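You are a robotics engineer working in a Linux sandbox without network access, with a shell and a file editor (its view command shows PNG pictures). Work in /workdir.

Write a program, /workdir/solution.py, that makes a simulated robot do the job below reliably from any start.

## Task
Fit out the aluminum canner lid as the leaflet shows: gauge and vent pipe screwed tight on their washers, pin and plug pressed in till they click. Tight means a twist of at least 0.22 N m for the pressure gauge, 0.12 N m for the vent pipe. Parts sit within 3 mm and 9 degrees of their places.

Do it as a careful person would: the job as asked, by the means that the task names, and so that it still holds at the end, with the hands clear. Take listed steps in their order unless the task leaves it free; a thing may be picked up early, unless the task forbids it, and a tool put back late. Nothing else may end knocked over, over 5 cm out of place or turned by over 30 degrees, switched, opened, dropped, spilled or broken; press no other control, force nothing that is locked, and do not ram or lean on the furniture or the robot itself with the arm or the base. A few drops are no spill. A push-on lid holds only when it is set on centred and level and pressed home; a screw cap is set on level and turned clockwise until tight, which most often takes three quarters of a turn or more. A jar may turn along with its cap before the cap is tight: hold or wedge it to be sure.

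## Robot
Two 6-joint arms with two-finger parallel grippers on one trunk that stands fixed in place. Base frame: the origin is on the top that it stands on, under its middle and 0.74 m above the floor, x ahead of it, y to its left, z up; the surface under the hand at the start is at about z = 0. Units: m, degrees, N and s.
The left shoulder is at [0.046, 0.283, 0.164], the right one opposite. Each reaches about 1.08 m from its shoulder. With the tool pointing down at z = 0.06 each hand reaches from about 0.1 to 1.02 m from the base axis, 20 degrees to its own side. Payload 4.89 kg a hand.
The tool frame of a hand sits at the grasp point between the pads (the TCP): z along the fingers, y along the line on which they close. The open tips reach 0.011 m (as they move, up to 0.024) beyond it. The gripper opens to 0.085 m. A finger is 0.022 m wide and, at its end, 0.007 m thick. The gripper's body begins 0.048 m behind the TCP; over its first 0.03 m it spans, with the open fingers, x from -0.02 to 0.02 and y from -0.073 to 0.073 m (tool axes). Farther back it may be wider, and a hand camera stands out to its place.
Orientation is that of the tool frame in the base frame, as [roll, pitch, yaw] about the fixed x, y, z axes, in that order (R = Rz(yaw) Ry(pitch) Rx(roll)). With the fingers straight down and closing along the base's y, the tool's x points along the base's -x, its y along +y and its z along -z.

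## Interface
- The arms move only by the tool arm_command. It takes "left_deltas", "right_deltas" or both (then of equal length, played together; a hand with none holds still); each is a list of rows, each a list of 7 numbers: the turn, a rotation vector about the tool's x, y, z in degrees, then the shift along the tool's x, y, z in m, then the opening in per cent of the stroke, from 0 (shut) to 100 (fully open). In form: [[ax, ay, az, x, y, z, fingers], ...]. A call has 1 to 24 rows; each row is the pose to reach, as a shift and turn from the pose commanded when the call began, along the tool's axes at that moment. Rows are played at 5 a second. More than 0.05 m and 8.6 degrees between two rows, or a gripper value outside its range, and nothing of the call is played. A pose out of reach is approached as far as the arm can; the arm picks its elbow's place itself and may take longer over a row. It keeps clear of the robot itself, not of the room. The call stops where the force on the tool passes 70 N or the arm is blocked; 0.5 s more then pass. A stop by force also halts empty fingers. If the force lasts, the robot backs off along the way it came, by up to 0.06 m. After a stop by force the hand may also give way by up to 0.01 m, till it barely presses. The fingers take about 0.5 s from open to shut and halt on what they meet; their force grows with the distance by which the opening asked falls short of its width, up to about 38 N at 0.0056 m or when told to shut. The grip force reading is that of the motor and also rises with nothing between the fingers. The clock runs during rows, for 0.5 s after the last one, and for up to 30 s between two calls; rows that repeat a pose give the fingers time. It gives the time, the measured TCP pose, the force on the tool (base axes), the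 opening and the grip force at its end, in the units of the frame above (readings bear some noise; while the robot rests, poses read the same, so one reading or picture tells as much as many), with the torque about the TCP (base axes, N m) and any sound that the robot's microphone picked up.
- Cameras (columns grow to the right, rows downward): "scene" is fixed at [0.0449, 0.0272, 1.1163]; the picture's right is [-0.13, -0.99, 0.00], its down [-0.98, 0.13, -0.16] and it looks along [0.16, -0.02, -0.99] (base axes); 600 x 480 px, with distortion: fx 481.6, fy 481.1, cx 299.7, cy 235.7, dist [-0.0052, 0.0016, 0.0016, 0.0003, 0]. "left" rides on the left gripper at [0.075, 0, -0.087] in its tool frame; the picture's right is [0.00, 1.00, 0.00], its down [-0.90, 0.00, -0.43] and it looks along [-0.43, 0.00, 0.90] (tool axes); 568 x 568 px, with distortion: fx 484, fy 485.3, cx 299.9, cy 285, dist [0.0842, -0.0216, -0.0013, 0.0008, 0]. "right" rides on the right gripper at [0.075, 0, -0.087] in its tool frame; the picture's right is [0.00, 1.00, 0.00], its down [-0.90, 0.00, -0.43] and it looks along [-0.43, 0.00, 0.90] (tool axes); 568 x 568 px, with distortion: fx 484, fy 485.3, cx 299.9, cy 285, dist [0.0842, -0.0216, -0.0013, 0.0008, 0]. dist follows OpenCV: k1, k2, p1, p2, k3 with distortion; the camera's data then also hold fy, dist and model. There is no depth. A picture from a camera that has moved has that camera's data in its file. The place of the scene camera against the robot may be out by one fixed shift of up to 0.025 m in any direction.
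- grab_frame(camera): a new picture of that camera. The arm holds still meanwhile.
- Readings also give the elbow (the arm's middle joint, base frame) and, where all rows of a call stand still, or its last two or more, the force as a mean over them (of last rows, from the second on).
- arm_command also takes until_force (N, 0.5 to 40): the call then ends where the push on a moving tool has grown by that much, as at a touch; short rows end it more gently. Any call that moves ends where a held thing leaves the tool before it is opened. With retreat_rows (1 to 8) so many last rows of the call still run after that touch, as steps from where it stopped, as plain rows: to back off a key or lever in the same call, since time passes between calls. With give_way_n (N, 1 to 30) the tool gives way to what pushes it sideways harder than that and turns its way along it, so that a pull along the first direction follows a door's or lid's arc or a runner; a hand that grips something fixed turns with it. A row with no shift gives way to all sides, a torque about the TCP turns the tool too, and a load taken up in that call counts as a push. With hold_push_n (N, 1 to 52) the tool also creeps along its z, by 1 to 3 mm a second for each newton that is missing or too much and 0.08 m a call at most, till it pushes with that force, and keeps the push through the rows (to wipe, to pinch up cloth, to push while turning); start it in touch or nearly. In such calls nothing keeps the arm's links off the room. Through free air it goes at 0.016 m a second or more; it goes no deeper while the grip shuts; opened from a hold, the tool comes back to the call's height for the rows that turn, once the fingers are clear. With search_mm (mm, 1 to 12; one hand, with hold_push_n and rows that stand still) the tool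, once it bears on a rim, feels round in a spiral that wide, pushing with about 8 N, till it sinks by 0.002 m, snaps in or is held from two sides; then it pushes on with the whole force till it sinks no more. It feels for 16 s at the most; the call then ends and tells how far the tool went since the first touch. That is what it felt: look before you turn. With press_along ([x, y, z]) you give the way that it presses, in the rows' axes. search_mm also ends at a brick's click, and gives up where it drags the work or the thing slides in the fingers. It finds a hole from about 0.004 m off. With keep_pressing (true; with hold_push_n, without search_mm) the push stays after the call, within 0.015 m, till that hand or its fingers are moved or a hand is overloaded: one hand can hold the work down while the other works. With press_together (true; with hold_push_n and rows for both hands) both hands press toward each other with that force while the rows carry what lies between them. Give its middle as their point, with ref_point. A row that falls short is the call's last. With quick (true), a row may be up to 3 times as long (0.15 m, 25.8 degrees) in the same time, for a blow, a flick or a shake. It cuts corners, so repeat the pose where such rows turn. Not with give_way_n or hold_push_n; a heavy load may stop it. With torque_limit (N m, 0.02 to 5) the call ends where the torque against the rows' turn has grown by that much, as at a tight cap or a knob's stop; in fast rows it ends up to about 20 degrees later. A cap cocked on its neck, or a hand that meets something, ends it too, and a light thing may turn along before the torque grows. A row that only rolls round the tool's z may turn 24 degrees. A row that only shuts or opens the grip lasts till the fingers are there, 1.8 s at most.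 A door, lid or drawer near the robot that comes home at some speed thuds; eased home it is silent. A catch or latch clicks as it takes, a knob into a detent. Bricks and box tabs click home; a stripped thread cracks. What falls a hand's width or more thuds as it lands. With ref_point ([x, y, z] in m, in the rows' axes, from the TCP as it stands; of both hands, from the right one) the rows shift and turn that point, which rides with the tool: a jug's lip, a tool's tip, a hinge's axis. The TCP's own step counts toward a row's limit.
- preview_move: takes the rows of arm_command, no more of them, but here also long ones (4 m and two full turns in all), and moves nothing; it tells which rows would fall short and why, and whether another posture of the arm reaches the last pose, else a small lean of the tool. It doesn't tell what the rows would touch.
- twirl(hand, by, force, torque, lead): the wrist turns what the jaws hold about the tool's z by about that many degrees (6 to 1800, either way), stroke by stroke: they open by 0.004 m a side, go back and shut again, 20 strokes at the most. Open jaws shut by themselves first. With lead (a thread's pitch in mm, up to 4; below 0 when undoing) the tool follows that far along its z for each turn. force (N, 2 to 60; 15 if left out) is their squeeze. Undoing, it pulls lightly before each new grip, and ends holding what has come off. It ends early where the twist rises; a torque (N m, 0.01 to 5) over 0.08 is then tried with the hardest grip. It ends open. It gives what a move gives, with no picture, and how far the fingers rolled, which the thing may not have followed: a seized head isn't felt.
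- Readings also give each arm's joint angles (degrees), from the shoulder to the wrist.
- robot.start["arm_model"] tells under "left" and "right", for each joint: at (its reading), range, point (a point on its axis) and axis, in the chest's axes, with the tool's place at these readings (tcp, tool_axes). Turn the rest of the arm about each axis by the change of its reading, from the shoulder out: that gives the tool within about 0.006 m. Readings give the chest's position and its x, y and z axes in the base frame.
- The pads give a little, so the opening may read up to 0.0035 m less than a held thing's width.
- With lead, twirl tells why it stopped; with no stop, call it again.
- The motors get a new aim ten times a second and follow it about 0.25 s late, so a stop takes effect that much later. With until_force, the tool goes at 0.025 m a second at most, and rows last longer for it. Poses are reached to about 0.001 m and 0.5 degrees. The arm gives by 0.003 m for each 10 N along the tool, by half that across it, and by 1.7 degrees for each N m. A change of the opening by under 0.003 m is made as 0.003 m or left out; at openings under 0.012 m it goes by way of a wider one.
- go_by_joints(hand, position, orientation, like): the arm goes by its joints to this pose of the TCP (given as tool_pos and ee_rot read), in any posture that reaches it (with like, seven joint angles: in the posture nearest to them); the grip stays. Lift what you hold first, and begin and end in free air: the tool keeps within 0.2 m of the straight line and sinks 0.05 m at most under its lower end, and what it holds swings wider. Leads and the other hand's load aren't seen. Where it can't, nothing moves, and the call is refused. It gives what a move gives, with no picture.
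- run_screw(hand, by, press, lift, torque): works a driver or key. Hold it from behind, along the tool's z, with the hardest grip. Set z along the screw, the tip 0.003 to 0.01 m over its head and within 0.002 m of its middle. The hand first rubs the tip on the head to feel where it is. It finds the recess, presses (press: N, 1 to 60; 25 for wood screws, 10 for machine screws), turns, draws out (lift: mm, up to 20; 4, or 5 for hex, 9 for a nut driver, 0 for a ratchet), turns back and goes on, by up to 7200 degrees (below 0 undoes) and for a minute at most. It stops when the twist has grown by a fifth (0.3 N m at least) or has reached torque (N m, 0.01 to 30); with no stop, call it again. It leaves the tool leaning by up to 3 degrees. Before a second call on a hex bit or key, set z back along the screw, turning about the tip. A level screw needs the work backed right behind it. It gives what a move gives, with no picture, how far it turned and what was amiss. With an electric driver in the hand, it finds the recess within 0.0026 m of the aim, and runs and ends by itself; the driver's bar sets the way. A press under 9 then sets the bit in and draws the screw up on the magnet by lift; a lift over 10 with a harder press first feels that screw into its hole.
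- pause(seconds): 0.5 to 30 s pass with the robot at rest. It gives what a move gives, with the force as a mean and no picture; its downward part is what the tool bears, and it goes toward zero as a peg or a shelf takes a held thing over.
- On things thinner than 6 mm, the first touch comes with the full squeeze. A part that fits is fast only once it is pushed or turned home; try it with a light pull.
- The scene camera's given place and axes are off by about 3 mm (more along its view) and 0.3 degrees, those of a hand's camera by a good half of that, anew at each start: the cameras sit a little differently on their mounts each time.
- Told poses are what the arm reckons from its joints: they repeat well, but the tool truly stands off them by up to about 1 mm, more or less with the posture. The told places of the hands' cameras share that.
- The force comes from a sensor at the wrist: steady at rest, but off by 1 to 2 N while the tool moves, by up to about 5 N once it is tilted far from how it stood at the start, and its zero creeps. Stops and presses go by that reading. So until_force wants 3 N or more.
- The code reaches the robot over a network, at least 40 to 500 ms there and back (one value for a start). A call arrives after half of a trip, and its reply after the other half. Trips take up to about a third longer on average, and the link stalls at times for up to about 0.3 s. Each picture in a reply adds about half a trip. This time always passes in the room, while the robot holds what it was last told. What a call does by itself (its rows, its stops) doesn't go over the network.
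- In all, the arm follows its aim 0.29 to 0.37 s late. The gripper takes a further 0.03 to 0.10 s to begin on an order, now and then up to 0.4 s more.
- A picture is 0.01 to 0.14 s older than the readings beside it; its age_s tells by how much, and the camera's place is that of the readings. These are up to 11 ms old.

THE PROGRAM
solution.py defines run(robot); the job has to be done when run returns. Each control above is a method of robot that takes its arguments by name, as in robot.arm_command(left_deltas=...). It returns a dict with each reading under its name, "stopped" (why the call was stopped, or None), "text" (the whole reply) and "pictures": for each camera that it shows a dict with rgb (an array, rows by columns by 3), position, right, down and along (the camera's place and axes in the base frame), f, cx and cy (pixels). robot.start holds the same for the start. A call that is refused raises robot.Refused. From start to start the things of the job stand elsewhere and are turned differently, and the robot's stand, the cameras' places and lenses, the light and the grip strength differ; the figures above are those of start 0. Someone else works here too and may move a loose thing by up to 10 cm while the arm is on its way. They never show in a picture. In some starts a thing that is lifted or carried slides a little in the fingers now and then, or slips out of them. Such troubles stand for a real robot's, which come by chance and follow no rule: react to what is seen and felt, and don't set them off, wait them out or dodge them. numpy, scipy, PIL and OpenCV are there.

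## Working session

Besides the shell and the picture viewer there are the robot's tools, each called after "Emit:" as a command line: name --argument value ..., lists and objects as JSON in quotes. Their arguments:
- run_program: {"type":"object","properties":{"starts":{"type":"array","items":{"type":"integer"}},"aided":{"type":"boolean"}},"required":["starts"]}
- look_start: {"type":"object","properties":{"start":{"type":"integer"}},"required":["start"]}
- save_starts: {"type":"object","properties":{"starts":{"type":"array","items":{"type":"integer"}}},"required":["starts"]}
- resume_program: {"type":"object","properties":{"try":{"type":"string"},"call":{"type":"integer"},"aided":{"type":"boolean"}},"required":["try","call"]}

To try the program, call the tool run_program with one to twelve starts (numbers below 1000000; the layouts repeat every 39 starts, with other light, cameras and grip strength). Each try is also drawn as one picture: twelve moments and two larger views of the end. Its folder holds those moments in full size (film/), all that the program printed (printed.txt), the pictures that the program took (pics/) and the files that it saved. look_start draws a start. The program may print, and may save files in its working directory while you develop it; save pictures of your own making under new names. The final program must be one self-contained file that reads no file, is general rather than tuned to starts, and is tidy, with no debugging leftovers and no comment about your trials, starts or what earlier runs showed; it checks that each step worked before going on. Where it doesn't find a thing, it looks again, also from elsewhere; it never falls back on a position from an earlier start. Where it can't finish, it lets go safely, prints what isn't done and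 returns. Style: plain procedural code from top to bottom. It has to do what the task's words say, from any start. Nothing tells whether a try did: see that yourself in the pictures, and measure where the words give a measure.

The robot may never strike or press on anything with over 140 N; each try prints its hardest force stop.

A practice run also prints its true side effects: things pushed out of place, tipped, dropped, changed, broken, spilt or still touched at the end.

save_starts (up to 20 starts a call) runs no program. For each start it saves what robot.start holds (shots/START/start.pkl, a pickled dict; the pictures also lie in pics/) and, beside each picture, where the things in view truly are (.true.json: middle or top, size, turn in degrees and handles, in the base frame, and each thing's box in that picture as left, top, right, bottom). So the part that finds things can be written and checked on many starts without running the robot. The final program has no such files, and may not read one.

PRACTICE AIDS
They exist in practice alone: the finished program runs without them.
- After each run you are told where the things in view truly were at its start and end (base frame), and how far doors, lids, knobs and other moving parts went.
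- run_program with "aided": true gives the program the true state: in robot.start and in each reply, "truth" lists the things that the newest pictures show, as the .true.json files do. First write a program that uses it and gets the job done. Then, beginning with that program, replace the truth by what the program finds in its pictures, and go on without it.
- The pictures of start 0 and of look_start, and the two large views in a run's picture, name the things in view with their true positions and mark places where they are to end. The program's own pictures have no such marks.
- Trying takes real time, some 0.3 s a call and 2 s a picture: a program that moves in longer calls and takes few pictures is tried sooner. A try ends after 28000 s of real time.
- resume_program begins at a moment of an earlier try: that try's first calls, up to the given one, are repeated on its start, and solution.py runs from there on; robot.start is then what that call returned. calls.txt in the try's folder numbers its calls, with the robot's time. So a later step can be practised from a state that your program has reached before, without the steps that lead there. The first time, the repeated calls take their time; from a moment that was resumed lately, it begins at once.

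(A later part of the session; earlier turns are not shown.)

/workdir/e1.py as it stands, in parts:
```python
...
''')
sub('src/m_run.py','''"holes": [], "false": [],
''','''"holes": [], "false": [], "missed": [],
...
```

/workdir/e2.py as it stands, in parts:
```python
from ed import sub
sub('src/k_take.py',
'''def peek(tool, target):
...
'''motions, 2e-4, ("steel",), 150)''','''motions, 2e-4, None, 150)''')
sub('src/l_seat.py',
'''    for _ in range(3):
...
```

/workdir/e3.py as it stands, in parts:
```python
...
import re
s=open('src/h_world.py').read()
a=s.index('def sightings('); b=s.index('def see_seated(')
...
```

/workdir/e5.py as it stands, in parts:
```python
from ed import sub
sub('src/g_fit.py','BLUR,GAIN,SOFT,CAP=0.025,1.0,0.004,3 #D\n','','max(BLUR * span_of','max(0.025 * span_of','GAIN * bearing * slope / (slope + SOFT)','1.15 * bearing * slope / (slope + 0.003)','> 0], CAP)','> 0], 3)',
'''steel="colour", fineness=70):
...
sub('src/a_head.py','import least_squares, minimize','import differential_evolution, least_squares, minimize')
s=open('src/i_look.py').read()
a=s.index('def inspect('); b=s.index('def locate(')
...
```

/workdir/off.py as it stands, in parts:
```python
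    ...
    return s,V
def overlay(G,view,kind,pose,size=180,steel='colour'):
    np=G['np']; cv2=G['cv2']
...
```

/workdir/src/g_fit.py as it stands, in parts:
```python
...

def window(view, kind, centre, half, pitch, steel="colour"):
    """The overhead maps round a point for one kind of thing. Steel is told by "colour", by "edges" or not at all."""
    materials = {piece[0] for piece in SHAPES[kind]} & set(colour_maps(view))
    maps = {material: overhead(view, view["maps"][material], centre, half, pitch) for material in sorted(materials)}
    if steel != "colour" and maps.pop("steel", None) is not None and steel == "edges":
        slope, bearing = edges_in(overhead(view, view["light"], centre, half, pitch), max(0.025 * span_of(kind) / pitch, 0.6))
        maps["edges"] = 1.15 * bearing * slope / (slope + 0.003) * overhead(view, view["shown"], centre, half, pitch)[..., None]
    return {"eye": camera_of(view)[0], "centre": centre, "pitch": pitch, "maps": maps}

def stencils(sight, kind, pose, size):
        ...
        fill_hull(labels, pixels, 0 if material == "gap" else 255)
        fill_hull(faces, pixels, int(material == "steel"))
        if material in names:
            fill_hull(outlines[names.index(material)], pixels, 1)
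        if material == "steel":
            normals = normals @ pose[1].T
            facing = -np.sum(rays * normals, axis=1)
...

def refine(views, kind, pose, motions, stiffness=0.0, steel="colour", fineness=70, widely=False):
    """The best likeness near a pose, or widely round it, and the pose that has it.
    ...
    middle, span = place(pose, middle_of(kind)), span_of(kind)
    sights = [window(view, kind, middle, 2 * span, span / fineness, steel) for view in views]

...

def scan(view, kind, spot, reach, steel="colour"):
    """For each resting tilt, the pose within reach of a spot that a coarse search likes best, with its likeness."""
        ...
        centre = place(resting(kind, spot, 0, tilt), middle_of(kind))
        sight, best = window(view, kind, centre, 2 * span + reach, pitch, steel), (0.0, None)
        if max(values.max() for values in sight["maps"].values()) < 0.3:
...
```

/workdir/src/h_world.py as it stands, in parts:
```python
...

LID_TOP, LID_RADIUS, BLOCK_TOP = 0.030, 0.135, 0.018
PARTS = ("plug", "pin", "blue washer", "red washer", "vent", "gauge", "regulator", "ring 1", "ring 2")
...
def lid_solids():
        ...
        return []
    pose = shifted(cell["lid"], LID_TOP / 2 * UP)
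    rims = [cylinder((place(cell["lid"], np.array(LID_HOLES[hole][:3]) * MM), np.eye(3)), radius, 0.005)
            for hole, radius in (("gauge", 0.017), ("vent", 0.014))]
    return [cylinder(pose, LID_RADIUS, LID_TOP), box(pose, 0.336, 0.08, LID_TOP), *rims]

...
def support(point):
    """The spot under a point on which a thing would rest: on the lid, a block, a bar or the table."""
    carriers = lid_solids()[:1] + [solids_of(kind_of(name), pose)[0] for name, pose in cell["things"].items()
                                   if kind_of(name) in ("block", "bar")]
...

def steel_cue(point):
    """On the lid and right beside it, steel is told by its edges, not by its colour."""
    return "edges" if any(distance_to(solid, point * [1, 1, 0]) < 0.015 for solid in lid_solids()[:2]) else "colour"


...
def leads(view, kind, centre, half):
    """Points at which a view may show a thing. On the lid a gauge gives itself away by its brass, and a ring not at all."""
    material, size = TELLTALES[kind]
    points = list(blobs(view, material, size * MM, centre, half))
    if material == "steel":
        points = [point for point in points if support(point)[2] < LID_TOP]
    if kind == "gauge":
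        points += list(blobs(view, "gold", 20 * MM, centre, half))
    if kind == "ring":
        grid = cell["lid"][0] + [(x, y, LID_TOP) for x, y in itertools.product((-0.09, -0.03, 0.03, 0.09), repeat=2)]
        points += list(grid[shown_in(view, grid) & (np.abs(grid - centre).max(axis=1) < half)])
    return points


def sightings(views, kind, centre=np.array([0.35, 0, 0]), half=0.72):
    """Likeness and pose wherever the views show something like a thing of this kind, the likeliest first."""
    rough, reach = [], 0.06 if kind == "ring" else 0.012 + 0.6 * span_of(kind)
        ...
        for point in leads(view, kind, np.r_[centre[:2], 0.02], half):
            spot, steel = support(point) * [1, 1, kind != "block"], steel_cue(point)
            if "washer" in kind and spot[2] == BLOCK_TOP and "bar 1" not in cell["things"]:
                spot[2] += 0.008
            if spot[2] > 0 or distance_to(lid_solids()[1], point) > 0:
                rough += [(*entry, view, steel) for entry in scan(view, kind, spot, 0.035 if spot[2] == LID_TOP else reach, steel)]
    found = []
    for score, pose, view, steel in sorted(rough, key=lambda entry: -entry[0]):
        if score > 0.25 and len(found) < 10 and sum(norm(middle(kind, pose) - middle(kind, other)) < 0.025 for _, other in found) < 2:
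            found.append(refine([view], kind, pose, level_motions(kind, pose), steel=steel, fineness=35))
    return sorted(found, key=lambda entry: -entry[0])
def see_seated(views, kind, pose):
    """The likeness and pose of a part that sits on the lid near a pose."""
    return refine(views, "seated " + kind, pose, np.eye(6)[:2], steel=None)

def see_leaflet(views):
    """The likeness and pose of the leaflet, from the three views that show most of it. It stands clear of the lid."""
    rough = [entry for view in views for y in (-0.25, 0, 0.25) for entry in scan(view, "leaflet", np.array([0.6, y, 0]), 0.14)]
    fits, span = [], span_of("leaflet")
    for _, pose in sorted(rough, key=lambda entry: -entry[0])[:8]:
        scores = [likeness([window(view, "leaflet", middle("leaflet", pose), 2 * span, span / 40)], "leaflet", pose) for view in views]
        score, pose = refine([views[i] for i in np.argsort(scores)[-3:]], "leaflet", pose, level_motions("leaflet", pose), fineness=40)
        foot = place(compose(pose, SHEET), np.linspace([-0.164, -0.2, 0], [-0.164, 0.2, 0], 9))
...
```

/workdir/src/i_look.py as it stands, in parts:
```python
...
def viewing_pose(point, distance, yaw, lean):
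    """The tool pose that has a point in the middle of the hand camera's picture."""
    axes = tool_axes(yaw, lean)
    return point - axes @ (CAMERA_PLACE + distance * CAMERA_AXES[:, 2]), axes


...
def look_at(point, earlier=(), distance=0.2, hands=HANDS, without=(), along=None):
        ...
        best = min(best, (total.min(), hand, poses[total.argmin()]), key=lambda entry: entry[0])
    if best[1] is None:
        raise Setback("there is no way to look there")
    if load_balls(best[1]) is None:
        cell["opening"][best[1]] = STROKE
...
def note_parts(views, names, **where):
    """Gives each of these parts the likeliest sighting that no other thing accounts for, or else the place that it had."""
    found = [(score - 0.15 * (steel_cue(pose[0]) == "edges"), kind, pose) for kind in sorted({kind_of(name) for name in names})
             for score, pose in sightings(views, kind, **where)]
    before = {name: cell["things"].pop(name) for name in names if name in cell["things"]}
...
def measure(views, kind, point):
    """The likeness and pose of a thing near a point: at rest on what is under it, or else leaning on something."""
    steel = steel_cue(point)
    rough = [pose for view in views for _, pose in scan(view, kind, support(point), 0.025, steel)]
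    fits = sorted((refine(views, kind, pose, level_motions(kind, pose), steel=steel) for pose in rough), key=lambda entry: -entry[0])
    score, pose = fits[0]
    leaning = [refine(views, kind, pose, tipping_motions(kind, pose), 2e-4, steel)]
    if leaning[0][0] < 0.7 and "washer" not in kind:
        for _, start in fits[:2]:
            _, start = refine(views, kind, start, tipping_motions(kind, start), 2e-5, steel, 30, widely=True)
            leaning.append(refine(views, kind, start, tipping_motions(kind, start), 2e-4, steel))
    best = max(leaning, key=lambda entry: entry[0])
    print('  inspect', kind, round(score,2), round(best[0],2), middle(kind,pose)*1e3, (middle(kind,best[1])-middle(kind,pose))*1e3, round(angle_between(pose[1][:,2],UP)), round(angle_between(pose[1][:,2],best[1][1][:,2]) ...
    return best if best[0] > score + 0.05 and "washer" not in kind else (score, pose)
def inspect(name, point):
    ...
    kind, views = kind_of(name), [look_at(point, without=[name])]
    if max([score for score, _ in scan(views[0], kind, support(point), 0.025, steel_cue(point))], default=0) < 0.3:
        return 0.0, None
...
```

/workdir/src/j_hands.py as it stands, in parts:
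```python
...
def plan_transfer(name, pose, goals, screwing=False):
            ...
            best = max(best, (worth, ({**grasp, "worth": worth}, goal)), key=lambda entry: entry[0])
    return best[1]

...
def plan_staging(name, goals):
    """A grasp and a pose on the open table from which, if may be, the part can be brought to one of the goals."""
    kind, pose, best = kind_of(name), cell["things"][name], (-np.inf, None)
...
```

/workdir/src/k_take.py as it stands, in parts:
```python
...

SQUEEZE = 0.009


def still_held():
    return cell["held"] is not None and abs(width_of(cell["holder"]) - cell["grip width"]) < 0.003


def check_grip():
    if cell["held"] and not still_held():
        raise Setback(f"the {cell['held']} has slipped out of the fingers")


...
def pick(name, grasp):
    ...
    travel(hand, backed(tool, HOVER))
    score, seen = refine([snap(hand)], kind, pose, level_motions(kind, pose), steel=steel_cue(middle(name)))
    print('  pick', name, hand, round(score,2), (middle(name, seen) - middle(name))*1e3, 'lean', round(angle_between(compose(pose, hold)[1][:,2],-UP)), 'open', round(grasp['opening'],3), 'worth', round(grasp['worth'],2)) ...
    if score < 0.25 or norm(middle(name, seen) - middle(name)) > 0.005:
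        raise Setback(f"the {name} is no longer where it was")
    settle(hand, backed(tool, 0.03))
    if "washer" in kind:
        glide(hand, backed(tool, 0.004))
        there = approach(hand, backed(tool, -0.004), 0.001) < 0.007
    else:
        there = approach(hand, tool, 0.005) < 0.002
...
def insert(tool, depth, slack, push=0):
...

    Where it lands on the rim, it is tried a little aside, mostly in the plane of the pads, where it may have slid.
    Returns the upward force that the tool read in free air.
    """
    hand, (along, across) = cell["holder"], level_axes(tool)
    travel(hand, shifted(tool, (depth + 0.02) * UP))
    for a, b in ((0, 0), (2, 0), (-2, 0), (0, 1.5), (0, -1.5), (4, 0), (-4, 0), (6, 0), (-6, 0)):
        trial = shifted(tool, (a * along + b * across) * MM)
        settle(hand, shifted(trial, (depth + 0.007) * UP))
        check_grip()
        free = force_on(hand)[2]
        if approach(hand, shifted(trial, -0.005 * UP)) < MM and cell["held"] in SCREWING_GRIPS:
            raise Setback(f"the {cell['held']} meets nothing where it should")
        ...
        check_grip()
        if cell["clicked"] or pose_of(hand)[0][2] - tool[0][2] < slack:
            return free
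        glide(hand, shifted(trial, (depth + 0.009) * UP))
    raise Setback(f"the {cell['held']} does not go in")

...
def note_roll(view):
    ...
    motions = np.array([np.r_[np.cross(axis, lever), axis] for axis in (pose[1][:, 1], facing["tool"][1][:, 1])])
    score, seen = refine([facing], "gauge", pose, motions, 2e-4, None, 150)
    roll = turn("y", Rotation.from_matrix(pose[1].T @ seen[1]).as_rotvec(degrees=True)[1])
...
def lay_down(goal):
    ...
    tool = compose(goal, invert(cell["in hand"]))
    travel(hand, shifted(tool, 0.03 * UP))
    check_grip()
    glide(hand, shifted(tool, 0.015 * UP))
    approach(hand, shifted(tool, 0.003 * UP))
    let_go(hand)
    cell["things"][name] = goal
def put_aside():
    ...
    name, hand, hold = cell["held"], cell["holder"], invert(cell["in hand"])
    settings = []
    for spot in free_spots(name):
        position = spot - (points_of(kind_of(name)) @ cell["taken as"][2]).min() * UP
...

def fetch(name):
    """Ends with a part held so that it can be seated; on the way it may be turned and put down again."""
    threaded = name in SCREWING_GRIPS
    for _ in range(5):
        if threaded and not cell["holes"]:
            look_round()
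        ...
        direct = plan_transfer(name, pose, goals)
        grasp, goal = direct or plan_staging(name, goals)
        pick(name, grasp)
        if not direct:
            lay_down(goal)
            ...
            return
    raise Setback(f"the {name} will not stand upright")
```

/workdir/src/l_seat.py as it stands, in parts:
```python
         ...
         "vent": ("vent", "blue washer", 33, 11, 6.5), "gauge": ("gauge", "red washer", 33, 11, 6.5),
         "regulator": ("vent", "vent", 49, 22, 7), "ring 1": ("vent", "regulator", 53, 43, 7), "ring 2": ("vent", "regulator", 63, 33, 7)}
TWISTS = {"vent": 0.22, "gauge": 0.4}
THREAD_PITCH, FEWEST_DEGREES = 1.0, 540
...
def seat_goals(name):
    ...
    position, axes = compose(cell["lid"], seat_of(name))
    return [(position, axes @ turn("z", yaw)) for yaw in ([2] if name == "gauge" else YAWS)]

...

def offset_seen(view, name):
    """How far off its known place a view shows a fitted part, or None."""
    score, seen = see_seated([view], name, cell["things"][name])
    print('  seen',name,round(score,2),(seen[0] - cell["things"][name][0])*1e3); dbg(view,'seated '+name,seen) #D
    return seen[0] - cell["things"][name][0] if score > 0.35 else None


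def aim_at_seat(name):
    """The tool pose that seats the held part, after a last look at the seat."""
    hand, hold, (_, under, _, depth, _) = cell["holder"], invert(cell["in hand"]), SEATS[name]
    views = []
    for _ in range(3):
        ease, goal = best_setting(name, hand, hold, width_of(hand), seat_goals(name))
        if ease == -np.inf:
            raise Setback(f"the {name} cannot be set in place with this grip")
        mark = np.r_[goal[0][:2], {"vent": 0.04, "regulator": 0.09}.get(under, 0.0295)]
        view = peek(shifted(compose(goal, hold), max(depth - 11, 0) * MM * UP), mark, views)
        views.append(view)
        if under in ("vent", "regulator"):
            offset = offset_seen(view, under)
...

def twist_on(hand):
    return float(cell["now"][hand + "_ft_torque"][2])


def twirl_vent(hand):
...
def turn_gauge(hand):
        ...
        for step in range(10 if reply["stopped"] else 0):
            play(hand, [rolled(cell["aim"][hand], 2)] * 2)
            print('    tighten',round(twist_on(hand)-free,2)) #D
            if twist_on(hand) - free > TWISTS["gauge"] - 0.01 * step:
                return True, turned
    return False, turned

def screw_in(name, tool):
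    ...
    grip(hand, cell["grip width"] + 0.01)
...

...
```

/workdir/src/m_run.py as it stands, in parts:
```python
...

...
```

```bash
cd /workdir; python3 - <<'E'
from ed import sub
import re
sub('src/g_fit.py',
'''def window(view, kind, centre, half, pitch, steel="colour"):
    """The overhead maps round a point for one kind of thing. Steel is told by "colour", by "edges" or not at all."""
    materials = {piece[0] for piece in SHAPES[kind]} & set(colour_maps(view))
    maps = {material: overhead(view, view["maps"][material], centre, half, pitch) for material in sorted(materials)}
    if steel != "colour" and maps.pop("steel", None) is not None and steel == "edges":
''','''def window(view, kind, centre, half, pitch, cues):
    """The overhead maps round a point for one kind of thing.

    A material is told by its colour, unless the cues say that it is told by its "edges" or not at all.
    """
    materials = {piece[0] for piece in SHAPES[kind]} & set(colour_maps(view))
    maps = {material: overhead(view, view["maps"][material], centre, half, pitch) for material in sorted(materials - set(cues))}
    edged = {material for material in materials if cues.get(material) == "edges"}
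    if edged:
''',
'''"pitch": pitch, "maps": maps}''','''"pitch": pitch, "maps": maps, "edged": edged}''',
'''        fill_hull(faces, pixels, int(material == "steel"))
''','''        fill_hull(faces, pixels, int(material in sight["edged"]))
''',
'''        if material == "steel":
            normals''','''        if material in {"steel"} | sight["edged"]:
            normals''',
'''def refine(views, kind, pose, motions, stiffness=0.0, steel="colour", fineness=70, widely=False):''',
'''def refine(views, kind, pose, motions, cues, stiffness=0.0, fineness=70, widely=False):''',
'span / fineness, steel)','span / fineness, cues)',
'def scan(view, kind, spot, reach, steel="colour"):','def scan(view, kind, spot, reach, cues):',
'2 * span + reach, pitch, steel)','2 * span + reach, pitch, cues)')
sub('src/h_world.py',
'LID_TOP, LID_RADIUS, BLOCK_TOP = 0.030, 0.135, 0.018','LID_TOP, LID_RADIUS, HANDLE_TOP, BLOCK_TOP = 0.030, 0.135, 0.024, 0.018',
'''    pose = shifted(cell["lid"], LID_TOP / 2 * UP)
    rims''','''    body = cylinder(shifted(cell["lid"], LID_TOP / 2 * UP), LID_RADIUS, LID_TOP)
    handles = box(shifted(cell["lid"], HANDLE_TOP / 2 * UP), 0.336, 0.08, HANDLE_TOP)
    rims''',
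'return [cylinder(pose, LID_RADIUS, LID_TOP), box(pose, 0.336, 0.08, LID_TOP), *rims]','return [body, handles, *rims]',
'''on the lid, a block, a bar or the table."""
    carriers = lid_solids()[:1]''','''on the lid, its handles, a block, a bar or the table."""
    carriers = lid_solids()[:2]''',
'''def steel_cue(point):
    """On the lid and right beside it, steel is told by its edges, not by its colour."""
    return "edges" if any(distance_to(solid, point * [1, 1, 0]) < 0.015 for solid in lid_solids()[:2]) else "colour"
''','''def cues_at(point):
    """On the lid and right beside it, steel is told by its edges, not by its colour. So is black on the lid's handles."""
    near = any(distance_to(solid, point * [1, 1, 0]) < 0.015 for solid in lid_solids()[:2])
    return dict.fromkeys(["steel"] * near + ["black"] * int(support(point)[2] == HANDLE_TOP), "edges")
''',
'''    """Points at which a view may show a thing. On the lid a gauge gives itself away by its brass, and a ring not at all."""
    material, size = TELLTALES[kind]
    points = list(blobs(view, material, size * MM, centre, half))
    if material == "steel":
        points = [point for point in points if support(point)[2] < LID_TOP]
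    if kind == "gauge":
        points += list(blobs(view, "gold", 20 * MM, centre, half))
    if kind == "ring":
        grid = cell["lid"][0] + [(x, y, LID_TOP) for x, y in itertools.product((-0.09, -0.03, 0.03, 0.09), repeat=2)]
        points += list(grid[shown_in(view, grid) & (np.abs(grid - centre).max(axis=1) < half)])
    return points
''','''    """Points at which a view may show a thing.

    On the lid a gauge gives itself away by its brass and a ring not at all; nor does the plug on a handle.
    """
    material, size = TELLTALES[kind]
    blends = {"steel": LID_TOP, "black": HANDLE_TOP}.get(material)
    points = [point for point in blobs(view, material, size * MM, centre, half) if support(point)[2] != blends]
    if kind == "gauge":
        points += list(blobs(view, "gold", 20 * MM, centre, half))
    if kind in ("ring", "plug", "regulator"):
        grid = itertools.product((-0.09, -0.03, 0.03, 0.09), repeat=2) if kind == "ring" else ((-0.15, 0), (0.15, 0))
        grid = place(cell["lid"], [(x, y, blends) for x, y in grid])
        points += list(grid[shown_in(view, grid) & (np.abs(grid - centre).max(axis=1) < half)])
    return points
''',
'''            spot, steel = support(point) * [1, 1, kind != "block"], steel_cue(point)
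''','''            spot, cues = support(point) * [1, 1, kind != "block"], cues_at(point)
''',
'''            if spot[2] > 0 or distance_to(lid_solids()[1], point) > 0:
                rough += [(*entry, view, steel) for entry in scan(view, kind, spot, 0.035 if spot[2] == LID_TOP else reach, steel)]
''','''            fits = scan(view, kind, spot, 0.035 if spot[2] in (LID_TOP, HANDLE_TOP) else reach, cues)
            rough += [(score, pose, view, cues) for score, pose in fits if ("black" in cues) == ("black" in cues_at(middle(kind, pose)))]
''',
'for score, pose, view, steel in sorted','for score, pose, view, cues in sorted',
'level_motions(kind, pose), steel=steel, fineness=35)','level_motions(kind, pose), cues, fineness=35)',
'np.eye(6)[:2], steel=None)','np.eye(6)[:2], {"steel": None})',
'np.array([0.6, y, 0]), 0.14)]','np.array([0.6, y, 0]), 0.14, {})]',
'2 * span, span / 40)]','2 * span, span / 40, {})]',
'level_motions("leaflet", pose), fineness=40)','level_motions("leaflet", pose), {}, fineness=40)')
sub('src/i_look.py',
'''score - 0.15 * (steel_cue(pose[0]) == "edges"), kind, pose)''','''score - 0.15 * bool(cues_at(pose[0])), kind, pose)''',
'    steel = steel_cue(point)\n','    cues = cues_at(point)\n',
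'0.025, steel)]','0.025, cues)]',
'level_motions(kind, pose), steel=steel) for','level_motions(kind, pose), cues) for',
'tipping_motions(kind, pose), 2e-4, steel)]','tipping_motions(kind, pose), cues, 2e-4)]',
'tipping_motions(kind, start), 2e-5, steel, 30, widely=True)','tipping_motions(kind, start), cues, 2e-5, 30, widely=True)',
'tipping_motions(kind, start), 2e-4, steel))','tipping_motions(kind, start), cues, 2e-4))',
',1), steel) #D',',1), *cues) #D',
'0.025, steel_cue(point))]','0.025, cues_at(point))]')
sub('src/k_take.py',
'level_motions(kind, pose), steel=steel_cue(middle(name)))','level_motions(kind, pose), cues_at(middle(name)))',
'motions, 2e-4, None, 150)','motions, {"steel": None}, 2e-4, 150)')
sub('x0.py','window(view,kind,c,half,pitch)','window(view,kind,c,half,pitch,{})')
sub('off.py',"steel='colour'","steel={}")
E
grep -n "BLOCK_TOP < spot\|LID_TOP" src/j_hands.py src/k_take.py src/i_look.py
cat > t47.py <<'E'
import off,numpy as np,cv2,pickle,sys,time,glob
G=off.load(); globals().update({k:v for k,v in G.items() if not k.startswith('__')})
L=off.state(G,'035_start2',76); T=np.array([0.275,-0.132,0.034]); ims=[]
cell['held']=None
V=[]
for i,(n,k,r) in enumerate(L[:200]):
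    if n!='grab_frame': cell['now']=r; continue
    if i>76: v=make_view(k['camera'],r['pictures'][k['camera']]); v['i']=i; V.append(v)
for v in V:
    S=sightings([v],'plug')
    if S: print(v['i'],[(round(s,2),round(norm(middle('plug',p)-T)*1e3),round(angle_between(p[1][:,2],UP)),'h'*('black' in cues_at(middle('plug',p)))) for s,p in S[:5]])
    for s,p in S[:1]:
        if 'black' in cues_at(middle('plug',p)): ims.append(off.overlay(G,v,'plug',p,steel=cues_at(middle('plug',p))))
ims+=[0*ims[0]]*(-len(ims)%8); cv2.imwrite('v/a.png',np.vstack([np.hstack(ims[i:i+8]) for i in range(0,len(ims),8)]))
E
python3 t47.py
```

```text
src/j_hands.py:107:        for spin in ALONG_BAR if "washer" in kind and BLOCK_TOP < spot[2] < LID_TOP else grip_line[3]:
80 [(0.46, 311, 90, 'h'), (0.24, 313, 180, 'h')]
82 [(0.83, 0, 180, 'h'), (0.82, 3, 0, 'h'), (0.56, 287, 90, 'h'), (0.41, 287, 54, 'h'), (0.38, 175, 54, '')]
84 [(0.56, 292, 90, 'h'), (0.52, 13, 90, 'h'), (0.47, 289, 54, 'h'), (0.41, 13, 180, 'h')]
86 [(0.68, 1, 180, 'h'), (0.67, 3, 90, 'h'), (0.31, 154, 54, ''), (0.31, 604, 0, ''), (0.31, 607, 90, '')]
92 [(0.42, 166, 54, ''), (0.41, 167, 90, ''), (0.27, 582, 54, ''), (0.26, 579, 90, ''), (0.25, 583, 90, '')]
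94 [(0.86, 3, 0, 'h'), (0.83, 1, 180, 'h'), (0.53, 285, 90, ''), (0.48, 303, 54, 'h'), (0.45, 178, 90, '')]
96 [(0.61, 29, 90, 'h'), (0.6, 3, 0, 'h'), (0.59, 1, 180, 'h')]
98 [(0.45, 302, 54, 'h'), (0.36, 867, 90, ''), (0.35, 864, 54, ''), (0.3, 313, 0, 'h'), (0.3, 867, 90, '')]
100 [(0.4, 168, 90, ''), (0.39, 167, 54, ''), (0.27, 579, 90, ''), (0.26, 579, 54, '')]
102 [(0.89, 2, 0, 'h'), (0.86, 1, 180, 'h'), (0.49, 177, 90, ''), (0.47, 303, 54, 'h'), (0.44, 174, 54, '')]
104 [(0.74, 3, 0, 'h'), (0.7, 1, 180, 'h')]
106 [(0.42, 866, 54, ''), (0.41, 868, 90, ''), (0.27, 867, 90, ''), (0.25, 536, 54, ''), (0.24, 547, 90, '')]
109 [(0.28, 570, 54, ''), (0.27, 570, 90, ''), (0.27, 655, 54, ''), (0.26, 651, 90, '')]
111 [(0.35, 511, 54, ''), (0.34, 521, 90, ''), (0.33, 509, 90, ''), (0.33, 520, 54, '')]
113 [(0.82, 1, 180, 'h'), (0.73, 4, 0, 'h'), (0.62, 288, 90, 'h'), (0.4, 300, 54, 'h'), (0.29, 287, 180, 'h')]
115 [(0.41, 316, 54, 'h'), (0.36, 455, 54, ''), (0.36, 455, 90, ''), (0.25, 532, 54, '')]
117 [(0.48, 843, 90, ''), (0.46, 847, 54, '')]
123 [(0.52, 317, 90, 'h'), (0.29, 312, 180, 'h')]
125 [(0.83, 0, 180, 'h'), (0.82, 3, 0, 'h'), (0.58, 285, 90, ''), (0.46, 287, 54, 'h'), (0.39, 175, 54, '')]
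127 [(0.55, 309, 90, 'h'), (0.5, 6, 90, 'h'), (0.42, 12, 180, 'h'), (0.27, 293, 0, 'h')]
129 [(0.67, 1, 180, 'h'), (0.65, 3, 90, 'h'), (0.34, 607, 90, ''), (0.34, 603, 0, ''), (0.3, 154, 54, '')]
132 [(0.4, 483, 90, ''), (0.38, 483, 54, ''), (0.29, 815, 90, ''), (0.27, 892, 54, ''), (0.26, 820, 54, '')]
134 [(0.34, 681, 54, ''), (0.33, 679, 90, ''), (0.32, 602, 54, ''), (0.29, 600, 90, ''), (0.26, 751, 90, '')]
136 [(0.82, 0, 180, 'h'), (0.76, 2, 0, 'h'), (0.43, 176, 90, ''), (0.4, 175, 54, '')]
140 [(0.31, 579, 54, ''), (0.29, 576, 90, '')]
145 [(0.52, 317, 90, 'h'), (0.27, 318, 0, 'h'), (0.26, 316, 180, 'h')]
147 [(0.8, 0, 180, 'h'), (0.72, 2, 90, 'h'), (0.59, 287, 90, 'h'), (0.49, 287, 54, 'h'), (0.41, 175, 54, '')]
149 [(0.6, 290, 90, 'h'), (0.53, 5, 90, 'h'), (0.52, 290, 54, 'h'), (0.43, 13, 180, 'h'), (0.3, 292, 0, 'h')]
151 [(0.67, 1, 180, 'h'), (0.63, 3, 90, 'h'), (0.32, 154, 54, ''), (0.31, 156, 90, ''), (0.28, 607, 54, '')]
154 [(0.4, 483, 90, ''), (0.39, 483, 54, ''), (0.32, 813, 54, ''), (0.3, 812, 90, ''), (0.28, 895, 54, '')]
156 [(0.32, 600, 54, ''), (0.32, 680, 54, ''), (0.31, 597, 90, ''), (0.31, 678, 90, ''), (0.29, 646, 54, '')]
158 [(0.87, 0, 180, 'h'), (0.81, 2, 0, 'h'), (0.43, 175, 90, ''), (0.41, 174, 54, '')]
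162 [(0.35, 582, 54, ''), (0.34, 580, 90, '')]
168 [(0.51, 169, 54, ''), (0.48, 168, 90, ''), (0.29, 582, 54, ''), (0.27, 579, 90, ''), (0.27, 582, 90, '')]
170 [(0.86, 3, 0, 'h'), (0.85, 0, 180, 'h'), (0.55, 286, 90, 'h'), (0.5, 303, 54, 'h'), (0.45, 174, 54, '')]
172 [(0.74, 4, 0, 'h'), (0.69, 1, 180, 'h')]
174 [(0.42, 866, 90, ''), (0.42, 863, 0, ''), (0.3, 867, 90, ''), (0.25, 784, 90, ''), (0.22, 300, 0, 'h')]
177 [(0.33, 562, 54, ''), (0.32, 562, 90, ''), (0.27, 658, 54, ''), (0.26, 655, 90, '')]
179 [(0.35, 510, 54, ''), (0.34, 519, 54, ''), (0.34, 508, 90, ''), (0.34, 517, 90, ''), (0.33, 158, 54, '')]
181 [(0.78, 1, 180, 'h'), (0.71, 4, 0, 'h'), (0.59, 288, 90, 'h'), (0.4, 287, 54, 'h')]
183 [(0.56, 293, 90, 'h'), (0.34, 454, 54, ''), (0.34, 454, 90, '')]
185 [(0.44, 847, 90, ''), (0.42, 842, 54, '')]
187 [(0.61, 182, 90, ''), (0.59, 180, 54, '')]
189 [(0.63, 157, 54, ''), (0.61, 160, 90, '')]
192 [(0.45, 168, 54, ''), (0.42, 170, 90, ''), (0.28, 582, 54, ''), (0.27, 581, 90, ''), (0.26, 578, 90, '')]
194 [(0.88, 2, 0, 'h'), (0.84, 1, 180, 'h'), (0.47, 303, 54, 'h'), (0.43, 175, 54, ''), (0.42, 175, 90, '')]
196 [(0.7, 3, 0, 'h'), (0.64, 3, 90, 'h')]
198 [(0.4, 868, 90, ''), (0.4, 863, 54, ''), (0.28, 866, 90, ''), (0.26, 781, 90, ''), (0.25, 782, 54, '')]
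```

```bash
cd /workdir; cat > t48.py <<'E'
import glob,logs,numpy as np,collections
R=collections.defaultdict(list)
for d in sorted(glob.glob('runs/03[45]_*')):
    L=logs.load(d); cur={}
    for i,(n,k,r) in enumerate(L):
        if n!='arm_command': continue
        h='left' if 'left_deltas' in k else 'right'; c=k[h+'_deltas'][-1][6]*0.85; w=r[h+'_grip_width']*1e3
        if h in cur and abs(cur[h][0]-c)<0.1:
            if w>c+3: cur[h][2].append(w)
            elif cur[h][1]>c+3: R['lost'].append(round(w-c,1)); cur[h][1]=0
        else:
            if h in cur and cur[h][2]: R[round(cur[h][0])].append((round(max(np.abs(np.array(cur[h][2])-cur[h][2][0])),1),d[5:],i))
            cur[h]=[c,w,[w] if w>c+3 else []]
print(sorted(R.pop('lost')))
for c in sorted(R): print(c,len(R[c]),sorted(R[c])[-4:])
E
python3 t48.py; grep -h "insert 0 0" runs/035_*/dbg.txt | awk '{print $5, $(NF)}' | sort -k2,2n -k1,1n | awk '{printf "%s@%s ",$1,$2}' | fold -w 200
```

```text
[-1.8, -0.8, -0.4, -0.4, -0.2, -0.2, -0.2, -0.1, -0.1, -0.1, -0.1, -0.0, 0.0, 0.0, 0.0, 0.2, 0.2, 0.2, 0.2, 0.3, 0.3, 0.6, 0.7]
0 28 [(np.float64(0.0), '035_start5', 276), (np.float64(0.0), '035_start5', 296), (np.float64(0.0), '035_start9', 213), (np.float64(0.0), '035_start9', 233)]
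8 76 [(np.float64(0.4), '034_start28', 244), (np.float64(0.4), '035_start9', 116), (np.float64(0.5), '035_start16', 261), (np.float64(0.6), '035_start24', 247)]
9 11 [(np.float64(0.0), '035_start16', 266), (np.float64(0.0), '035_start22', 267), (np.float64(0.0), '035_start24', 252), (np.float64(0.0), '035_start5', 324)]
10 30 [(np.float64(0.0), '035_start5', 440), (np.float64(0.0), '035_start5', 468), (np.float64(0.0), '035_start9', 456), (np.float64(3.1), '035_start13', 591)]
11 22 [(np.float64(0.0), '035_start30', 238), (np.float64(0.0), '035_start4', 153), (np.float64(0.0), '035_start5', 218), (np.float64(0.0), '035_start9', 171)]
13 30 [(np.float64(1.2), '035_start9', 92), (np.float64(1.3), '034_start4', 90), (np.float64(1.3), '035_start4', 91), (np.float64(1.4), '034_start28', 92)]
14 152 [(np.float64(0.5), '034_start0', 369), (np.float64(0.5), '034_start25', 300), (np.float64(0.5), '034_start25', 325), (np.float64(0.5), '034_start27', 329)]
17 25 [(np.float64(0.0), '035_start4', 174), (np.float64(0.0), '035_start4', 218), (np.float64(0.0), '035_start5', 242), (np.float64(0.0), '035_start9', 195)]
31 37 [(np.float64(0.5), '034_start0', 461), (np.float64(0.5), '035_start22', 670), (np.float64(0.6), '035_start16', 492), (np.float64(0.8), '035_start9', 497)]
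40 2 [(np.float64(0.0), '035_start13', 250), (np.float64(0.0), '035_start16', 215)]
45 26 [(np.float64(0.0), '035_start5', 349), (np.float64(0.0), '035_start9', 291), (np.float64(0.4), '035_start29', 305), (np.float64(0.9), '034_start22', 488)]
0.5@6.7 0.3@6.8 0.3@6.8 0.4@6.8 0.4@6.8 0.5@6.8 0.6@6.8 0.7@6.8 2.0@6.8 -0.7@6.9 4.4@16.6 4.4@16.7 4.8@16.7 23.0@16.7 3.6@16.8 3.6@16.8 3.8@16.8 4.8@16.8 4.9@16.8 3.7@16.9 4.3@16.9 4.6@17.1 2.9@17.2 2
.9@17.2 3.1@17.2 3.3@17.2 3.6@17.2 3.7@17.2 2.9@17.3 5.4@17.3 1.9@17.7 -0.0@19.6 1.9@19.6 2.2@19.6 -0.3@19.8 -0.3@20.0 -0.1@20.0 0.2@20.0 0.1@20.1 4.1@21.6 4.4@21.6 5.1@21.6 5.2@21.6 6.1@21.6 4.9@22.0
 4.9@22.0 5.9@22.0 3.5@22.1 4.2@22.1 3.0@22.7 2.5@22.8 2.6@22.8 3.4@22.8 3.5@22.8 10.1@22.8 3.4@22.9 5.6@22.9 8.1@22.9 3.2@23.1 3.6@23.1 6.6@23.1 9.6@23.1 2.9@23.2 -0.4@38.4 0.5@38.7 0.6@38.7 -0.1@38.
8 4.2@38.8 0.1@38.9 0.3@39.2 -0.2@39.3 -0.2@39.3 -0.2@39.6 0.4@39.6 0.6@39.6 -0.8@39.7 0.1@39.9 0.0@40.0 0.4@40.0 2.3@52.8 12.7@54.4 1.5@54.7 1.8@54.7 13.8@54.7 1.2@54.8 1.7@54.8 11.4@54.8 0.5@54.9 1.
6@54.9 2.2@54.9 -0.6@69.0]} -0.5@69.0]} -0.1@69.0]} 0.1@69.0]} 1.6@69.0]} 2.4@69.0]} 2.7@69.0]} 5.7@69.0]} 14.4@69.0]} 
```

```bash
cd /workdir; python3 - <<'E'
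from ed import sub
sub('src/i_look.py',
'''score - 0.15 * bool(cues_at(pose[0])), kind, pose)''','''score - (0, 0.15, 0.22)[len(cues_at(middle(kind, pose)))], kind, pose)''',
'''kind, pose) for kind in sorted({kind_of(name) for name in names})
             for score, pose in sightings''','''kind, pose)
             for kind in sorted({kind_of(name) for name in names}) for score, pose in sightings''',
'''    """The tool pose that has a point in the middle of the hand camera's picture."""
    axes = tool_axes(yaw, lean)
    return point - axes @ (CAMERA_PLACE + distance * CAMERA_AXES[:, 2]), axes
''','''    """The tool pose that has a point in the middle of the hand camera's picture, or above what the hand holds."""
    axes = tool_axes(yaw, lean)
    return point - axes @ (CAMERA_PLACE + distance * CAMERA_AXES @ [0, -0.28 if cell["held"] else 0, 1]), axes
''')
sub('src/j_hands.py','BLOCK_TOP < spot[2] < LID_TOP','HANDLE_TOP < spot[2] < LID_TOP',
'''from which, if may be, the part can be brought to one of the goals."""''','''from which, if may be, the part can be brought to one of the goals; or None."""''',
'''    if best[1] is None:
        raise Setback(f"the {name} cannot be reached")
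    return best[1]''','''    return best[1]''')
sub('src/k_take.py',
'''def still_held():
    return cell["held"] is not None and abs(width_of(cell["holder"]) - cell["grip width"]) < 0.003


def check_grip():
    if cell["held"] and not still_held():
        raise Setback(f"the {cell['held']} has slipped out of the fingers")
''','''def still_held():
    return cell["held"] is not None and width_of(cell["holder"]) > cell["opening"][cell["holder"]] + 0.003


def check_grip():
    if cell["held"] and abs(width_of(cell["holder"]) - cell["grip width"]) > 0.002:
        raise Setback(f"the {cell['held']} has slipped in the fingers" if still_held() else f"the {cell['held']} has dropped")
''',
'''    if score < 0.25 or norm(middle(name, seen) - middle(name)) > 0.005:
''','''    if score < 0.25 or norm(middle(name, seen) - middle(name)) > 0.005:
        cell["missed"].append((tool, grasp["opening"]))
''',
'''        there = approach(hand, backed(tool, -0.004), 0.001) < 0.007
''','''        on_rim = any(distance_to(rim, pose[0]) < 0.004 for rim in lid_solids()[2:])
        there = approach(hand, backed(tool, 0.0025 if on_rim else -0.004), 0.001) < 0.007
''',
'''    Where it lands on the rim, it is tried a little aside, mostly in the plane of the pads, where it may have slid.
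    Returns the upward force that the tool read in free air.
    """
    hand, (along, across) = cell["holder"], level_axes(tool)
    travel(hand, shifted(tool, (depth + 0.02) * UP))
    for a, b in ((0, 0), (2, 0), (-2, 0), (0, 1.5), (0, -1.5), (4, 0), (-4, 0), (6, 0), (-6, 0)):
        trial = shifted(tool, (a * along + b * across) * MM)
        settle(hand, shifted(trial, (depth + 0.007) * UP))
''','''    Where it lands on the rim, it is tried a little aside, mostly in the plane of the pads, where it may have slid.
    A rim that is met too soon tells how far it has slid down. Returns the upward force that the tool read in free air.
    """
    hand, (along, across) = cell["holder"], level_axes(tool)
    travel(hand, shifted(tool, (depth + 0.025) * UP))
    offsets, shortfalls, slid = list(TRIAL_OFFSETS), {}, 0.0
    while offsets:
        a, b = offsets.pop(0)
        trial = shifted(tool, (a * along + b * across) * MM)
        settle(hand, shifted(trial, (depth + slid + 0.009) * UP))
''',
'''        if cell["clicked"] or pose_of(hand)[0][2] - tool[0][2] < slack:
            return free
        glide(hand, shifted(trial, (depth + 0.009) * UP))
''','''        shortfalls[a, b] = pose_of(hand)[0][2] - tool[0][2]
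        if cell["clicked"] or shortfalls[a, b] < slack + slid:
            return free
        slid = 0.0 if push else max(slid, shortfalls[a, b] - depth - MM)
        deepest = min(shortfalls, key=shortfalls.get)
        if shortfalls[deepest] < slack + slid:
            offsets.insert(0, deepest)
        glide(hand, shifted(trial, (depth + slid + 0.011) * UP))
''',
'''SQUEEZE = 0.009
''','''SQUEEZE = 0.009
# Where a part is tried that has not gone in: mm in the plane of the pads and across it.
TRIAL_OFFSETS = (0, 0), (2, 0), (-2, 0), (0, 1.5), (0, -1.5), (4, 0), (-4, 0), (0, 3.5), (0, -3.5), (6, 0), (-6, 0)
''',
'''    travel(hand, shifted(tool, 0.03 * UP))
    check_grip()
    glide(hand, shifted(tool, 0.015 * UP))
    approach(hand, shifted(tool, 0.003 * UP))
''','''    travel(hand, shifted(tool, 0.04 * UP))
    check_grip()
    approach(hand, shifted(tool, 0.003 * UP), 0.004)
''',
'''    settings = []
    for spot in free_spots(name):''','''    cell["grip width"], settings = width_of(hand), []
    for spot in free_spots(name):''',
'''def fetch(name):''','''def drag_out(name):
    """Sets the shut finger tips on a part that cannot be gripped where it lies, and draws it toward the open."""
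    centre, spot = middle(name), support(middle(name))
    top = np.r_[centre[:2], place(cell["things"][name], points_of(kind_of(name)))[:, 2].max()]
    walls = [solid for solid in known_solids([name]) + robot_solids() if distance_to(solid, spot - MM * UP) > 0]
    ways = np.array([0.035 * direction(yaw) for yaw in YAWS])
    way = ways[np.min([distance_to(wall, centre + ways) for wall in walls], axis=0).argmax()]
    tools = [backed((top, tool_axes(yaw, lean)), tip_reach(0) + 0.002) for yaw in YAWS for lean in (0, -20, 20, 40)]
    eases = np.array([np.minimum(*(ease_of(hand, [shifted(tool, shift) for tool in tools], 0, spot, [name]) for shift in (0, way)))
                      for hand in HANDS])
    if eases.max() == -np.inf:
        raise Setback(f"the {name} cannot be reached")
    hand, tool = HANDS[eases.max(axis=1).argmax()], tools[eases.max(axis=0).argmax()]
    cell["opening"][hand] = 0
    travel(hand, shifted(tool, 0.03 * UP))
    free = force_on(hand)[2]
    if approach(hand, shifted(tool, centre - top - 0.003 * UP)) > MM:
        push_down(hand, free, 4)
        glide(hand, shifted(cell["aim"][hand], way), 0.004)
        cell["things"][name] = shifted(cell["things"][name], way / 2)
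    rep(hand,'  dragged'); terr(name,cell['things'][name]) #D
    settle(hand, shifted(cell["aim"][hand], HOVER * UP), 0.01)


def fetch(name):''',
'''    for _ in range(5):
        if threaded and not''','''    for _ in range(6):
        if threaded and not''',
'''        grasp, goal = direct or plan_staging(name, goals)
        pick(name, grasp)
''','''        grasp, goal = direct or plan_staging(name, goals) or (None, None)
        if grasp is None:
            drag_out(name)
            continue
        pick(name, grasp)
''',
'''raise Setback(f"the {name} will not stand upright")''','''raise Setback(f"the {name} cannot be got into the right grip")''')
sub('src/l_seat.py',
'"regulator": ("vent", "vent", 49, 22, 7), "ring 1": ("vent", "regulator", 53, 43, 7), "ring 2": ("vent", "regulator", 63, 33, 7)}',
'"regulator": ("vent", "vent", 49, 22, 13), "ring 1": ("vent", "regulator", 53, 43, 13), "ring 2": ("vent", "regulator", 63, 33, 8)}',
'TWISTS = {"vent": 0.22, "gauge": 0.4}','TWISTS = {"vent": 0.22, "gauge": 0.39}',
'([2] if name == "gauge"','([6] if name == "gauge"',
'''def offset_seen(view, name):
    """How far off its known place a view shows a fitted part, or None."""
    score, seen = see_seated([view], name, cell["things"][name])
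    print('  seen',name,round(score,2),(seen[0] - cell["things"][name][0])*1e3); dbg(view,'seated '+name,seen) #D
    return seen[0] - cell["things"][name][0] if score > 0.35 else None
''','''def offset_seen(view, name):
    """How far off its seat a view shows a part, or None."""
    seat = compose(cell["lid"], seat_of(name))
    score, seen = see_seated([view], name, seat)
    print('  seen',name,round(score,2),(seen[0] - seat[0])*1e3); dbg(view,'seated '+name,seen) #D
    return seen[0] - seat[0] if score > 0.35 else None


def in_place(name):
    """Whether a washer lies in its recess or the regulator sits on the vent pipe, as seen from one of three sides."""
    find_lid()
    point, views = middle(name, compose(cell["lid"], seat_of(name))), []
    for _ in range(3):
        views.append(look_at(point, views, 0.25, without=[name, "vent", "ring 1", "ring 2"]))
        offset = offset_seen(views[-1], name)
        if offset is not None and norm(offset) < (0.002 if "washer" in name else 0.006):
            return True
    return False
''',
'''def twist_on(hand):
    return float(cell["now"][hand + "_ft_torque"][2])
''','''def twist_on(hand):
    """The mean of some readings of the torque about the upright, since a tight grip chatters."""
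    return float(np.mean([play(hand, [cell["aim"][hand]])[hand + "_ft_torque"][2] for _ in range(6)]))
''',
'''            play(hand, [rolled(cell["aim"][hand], 2)] * 2)
            print('    tighten',round(twist_on(hand)-free,2)) #D
            if twist_on(hand) - free > TWISTS["gauge"] - 0.01 * step:
''','''            play(hand, [rolled(cell["aim"][hand], 2)] * 2)
            twist = twist_on(hand) - free
            print('    tighten',round(twist,2)) #D
            if twist > TWISTS["gauge"] - 0.01 * step:
''',
'''    settle(hand, (np.r_[tool[0][:2], cell["aim"][hand][0][2]], tool[1]))
    grip(hand, cell["grip width"] - SQUEEZE)
''','''    settle(hand, shifted(tool, min(cell["aim"][hand][0][2] - tool[0][2], 0.004) * UP), 0.003)
    grip(hand, cell["grip width"] - SQUEEZE)
    if not still_held():
        raise Setback(f"the {name} does not stand in its hole")
    cell["grip width"] = width_of(hand)
''',
'''def fit(name):
    """Brings one part to its place."""
    fetch(name)
''','''def fit(name):
    """Brings one part to its place."""
    fetch(name)
''',
'''        let_go(cell["holder"])
    cell["fitted"][name] = seat_of(name)
    set_lid(cell["lid"])
    snap(cell['holder']); terr(name,cell['things'][name],'SEATED '+name) #D
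''','''        let_go(cell["holder"])
''')
sub('src/m_run.py',
'''    """A last look at the fitted lid; a regulator that is gone is to be fitted again, with its rings."""
    views = []
    for _ in range(3):
        views.append(look_at(middle("regulator"), views, 0.25, without=["regulator", "ring 1", "ring 2", "vent"]))
        offset = offset_seen(views[-1], "regulator")
        if offset is not None and norm(offset) < 0.006:
            return
        find_lid()
    for name in PARTS[-3:]:
        del cell["fitted"][name]
    raise Setback("the regulator is not on the vent pipe")
''','''    """A last look at the fitted lid; a regulator that is gone is to be fitted again, with its rings."""
    if not in_place("regulator"):
        for name in PARTS[-3:]:
            del cell["fitted"][name]
        raise Setback("the regulator is not on the vent pipe")
''',
'''            fit(name)
''','''            # A loose part that got away close over its seat may have dropped right into it.
            if not (setbacks[name] and name in ("blue washer", "red washer", "regulator") and in_place(name)):
                fit(name)
            cell["fitted"][name] = seat_of(name)
            set_lid(cell["lid"])
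            snap(cell['holder']); terr(name,cell['things'][name],'SEATED '+name) #D
''')
E
./mk.sh x1.py; python3 chk.py; grep -n "SEATS\[" src/*.py | cut -c1-140; cat mk.sh; cat devkit.py | head -60
```

```text
unused local tip hand_balls
unused local half hand_balls
unused local other_links clearance
unused local swing between
unused local pose match_pattern
unused local spots see_lid
unused local pose errors
unused local centre load_balls
unused local rays in_line_of_sight
unused local blends leads
unused local span see_leaflet
unused local blinds look_at
unused local view look_at
unused local marks note_furniture
unused local floors grip_styles
unused local ends grip_styles
unused local others socket_goals
unused local along peek
unused local across peek
unused local lever note_roll
unused local position put_aside
unused local shift genexpr
unused local position seat_goals
unused local axes seat_goals
unused local start turn_gauge
unused local value begin
unused local __init__ _Rec
unused local _t _Rec
unused local __getattr__ _Rec
unused local m dbg
unused local b dbg
undefined STATE in dev_state
undefined N0 in dev_state
undefined _T0 in dev_step
unused: ['TR', '_tm', 'run', 'site']
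src/l_seat.py:17:    hole, _, height = SEATS[name][:3]
src/l_seat.py:61:    hand, hold, (_, under, _, depth, _) = cell["holder"], invert(cell["in hand"]), SEATS[name]
src/l_seat.py:188:    tool, (depth, slack) = aim_at_seat(name), np.array(SEATS[name][3:]) * MM
#!/bin/bash
# mk.sh script [rundir call]
cd /workdir; cat src/*.py devkit.py x0.py > solution.py
if [ -n "$2" ]; then echo "STATE='$(base64 -w0 $2/state_$3.pkl)'; N0=$3" >> solution.py; fi
cat $1 >> solution.py

import pickle as _pk, time as _tm
class _Rec:
    def __init__(s,r): s._r=r; s.start=r.start; s.Refused=r.Refused; s._f=open('log.pkl','wb'); _pk.dump(('start',{},r.start),s._f); s.n=0; s.truth={}; s._t(r.start)
    def _t(s,r):
        s.last_truth=r.get('truth') or []
        for t in s.last_truth: s.truth[t['name']]=t
    def __getattr__(s,n):
        f=getattr(s._r,n)
        def g(**k):
            r=f(**k); _pk.dump((n,k,r),s._f); s._f.flush(); s._t(r); s.n+=1
            return r
        return g
np.set_printoptions(precision=4,suppress=True,linewidth=170)
```

```bash
cd /workdir; python3 - <<'E'
from ed import sub
sub('src/k_take.py',
'''    eases = np.array([np.minimum(*(ease_of(hand, [shifted(tool, shift) for tool in tools], 0, spot, [name]) for shift in (0, way)))
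                      for hand in HANDS])
''','''    eases = np.array([sum(ease_of(hand, [shifted(tool, shift) for tool in tools], 0, spot, [name]) for shift in (0, way))
                      for hand in HANDS]) - [angle_between(tool[1][:, 2], -UP) / 10 for tool in tools]
''')
E
cat > x4.py <<'E'
_to_do=to_do
def to_do(): return [n for n in _to_do() if n in ONLY]
def check_lid(): pass
E
(cat x4.py; echo "ONLY=['plug']") > x5.py; ./mk.sh x5.py runs/035_start2 76
cat > t49.py <<'E'
import off,sys,numpy as np,glob
G=off.load(); cell=G['cell']
L=off.state(G,'035_start29',434)
class Stop(Exception): pass
def travel(h,p): print(h,p[0]*1e3,p[1][:,2],G['heading'](p[1][:,1])); raise Stop
G['travel']=travel
import time; t=time.time()
print(G['plan_transfer']('regulator',cell['things']['regulator'],G['seat_goals']('regulator')),G['plan_staging']('regulator',G['seat_goals']('regulator')),time.time()-t)
try: G['drag_out']('regulator')
except Stop: print(time.time()-t)
E
python3 t49.py
```

```text
None None 2.6862547397613525
left [ 265.81 -131.35   94.02] [ 0. -0. -1.] 30.00000000000001
3.1888649463653564
```

Emit:
resume_program --try "035_start2" --call 76 --aided true

```text
start 2: the program ran to its end; ended at 422 s after 78 calls; force stops 0; side effects: none; picture: runs/036_start2/film.png
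truly, at the start (base frame, m): aluminum lid middle [0.284, 0.02, 0.016], turned -91.0 degrees; red washer middle [0.364, -0.291, 0.028], turned -86.0 degrees; blue washer middle [0.312, -0.294, 0.028], turned -86.0 degrees; weight regulator middle [0.427, -0.19, 0.024], turned 97.0 degrees; weight ring middle [0.235, 0.339, 0.005], turned 26.0 degrees; weight ring middle [0.308, 0.333, 0.005], turned 167.0 degrees; lock pin middle [0.174, 0.394, 0.009], turned -103.0 degrees; safety plug middle [0.174, -0.185, 0.01], turned 45.0 degrees; leaflet middle [0.583, -0.021, 0.133], turned -93.0 degrees; washer block middle [0.312, -0.294, 0.013], turned -86.0 degrees
truly, at the end (base frame, m): aluminum lid middle [0.284, 0.02, 0.016], turned -91.0 degrees; red washer middle [0.364, -0.291, 0.028], turned -86.0 degrees; blue washer middle [0.312, -0.294, 0.028], turned -86.0 degrees; weight regulator middle [0.427, -0.19, 0.024], turned 97.0 degrees; weight ring middle [0.235, 0.339, 0.005], turned 26.0 degrees; weight ring middle [0.308, 0.333, 0.005], turned 167.0 degrees; pressure gauge middle [0.099, 0.275, 0.012], turned -1.0 degrees; vent pipe middle [0.434, 0.246, 0.009], turned -80.0 degrees; lock pin middle [0.174, 0.394, 0.009], turned -103.0 degrees; safety plug middle [0.278, -0.054, 0.031], turned 54.0 degrees
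```

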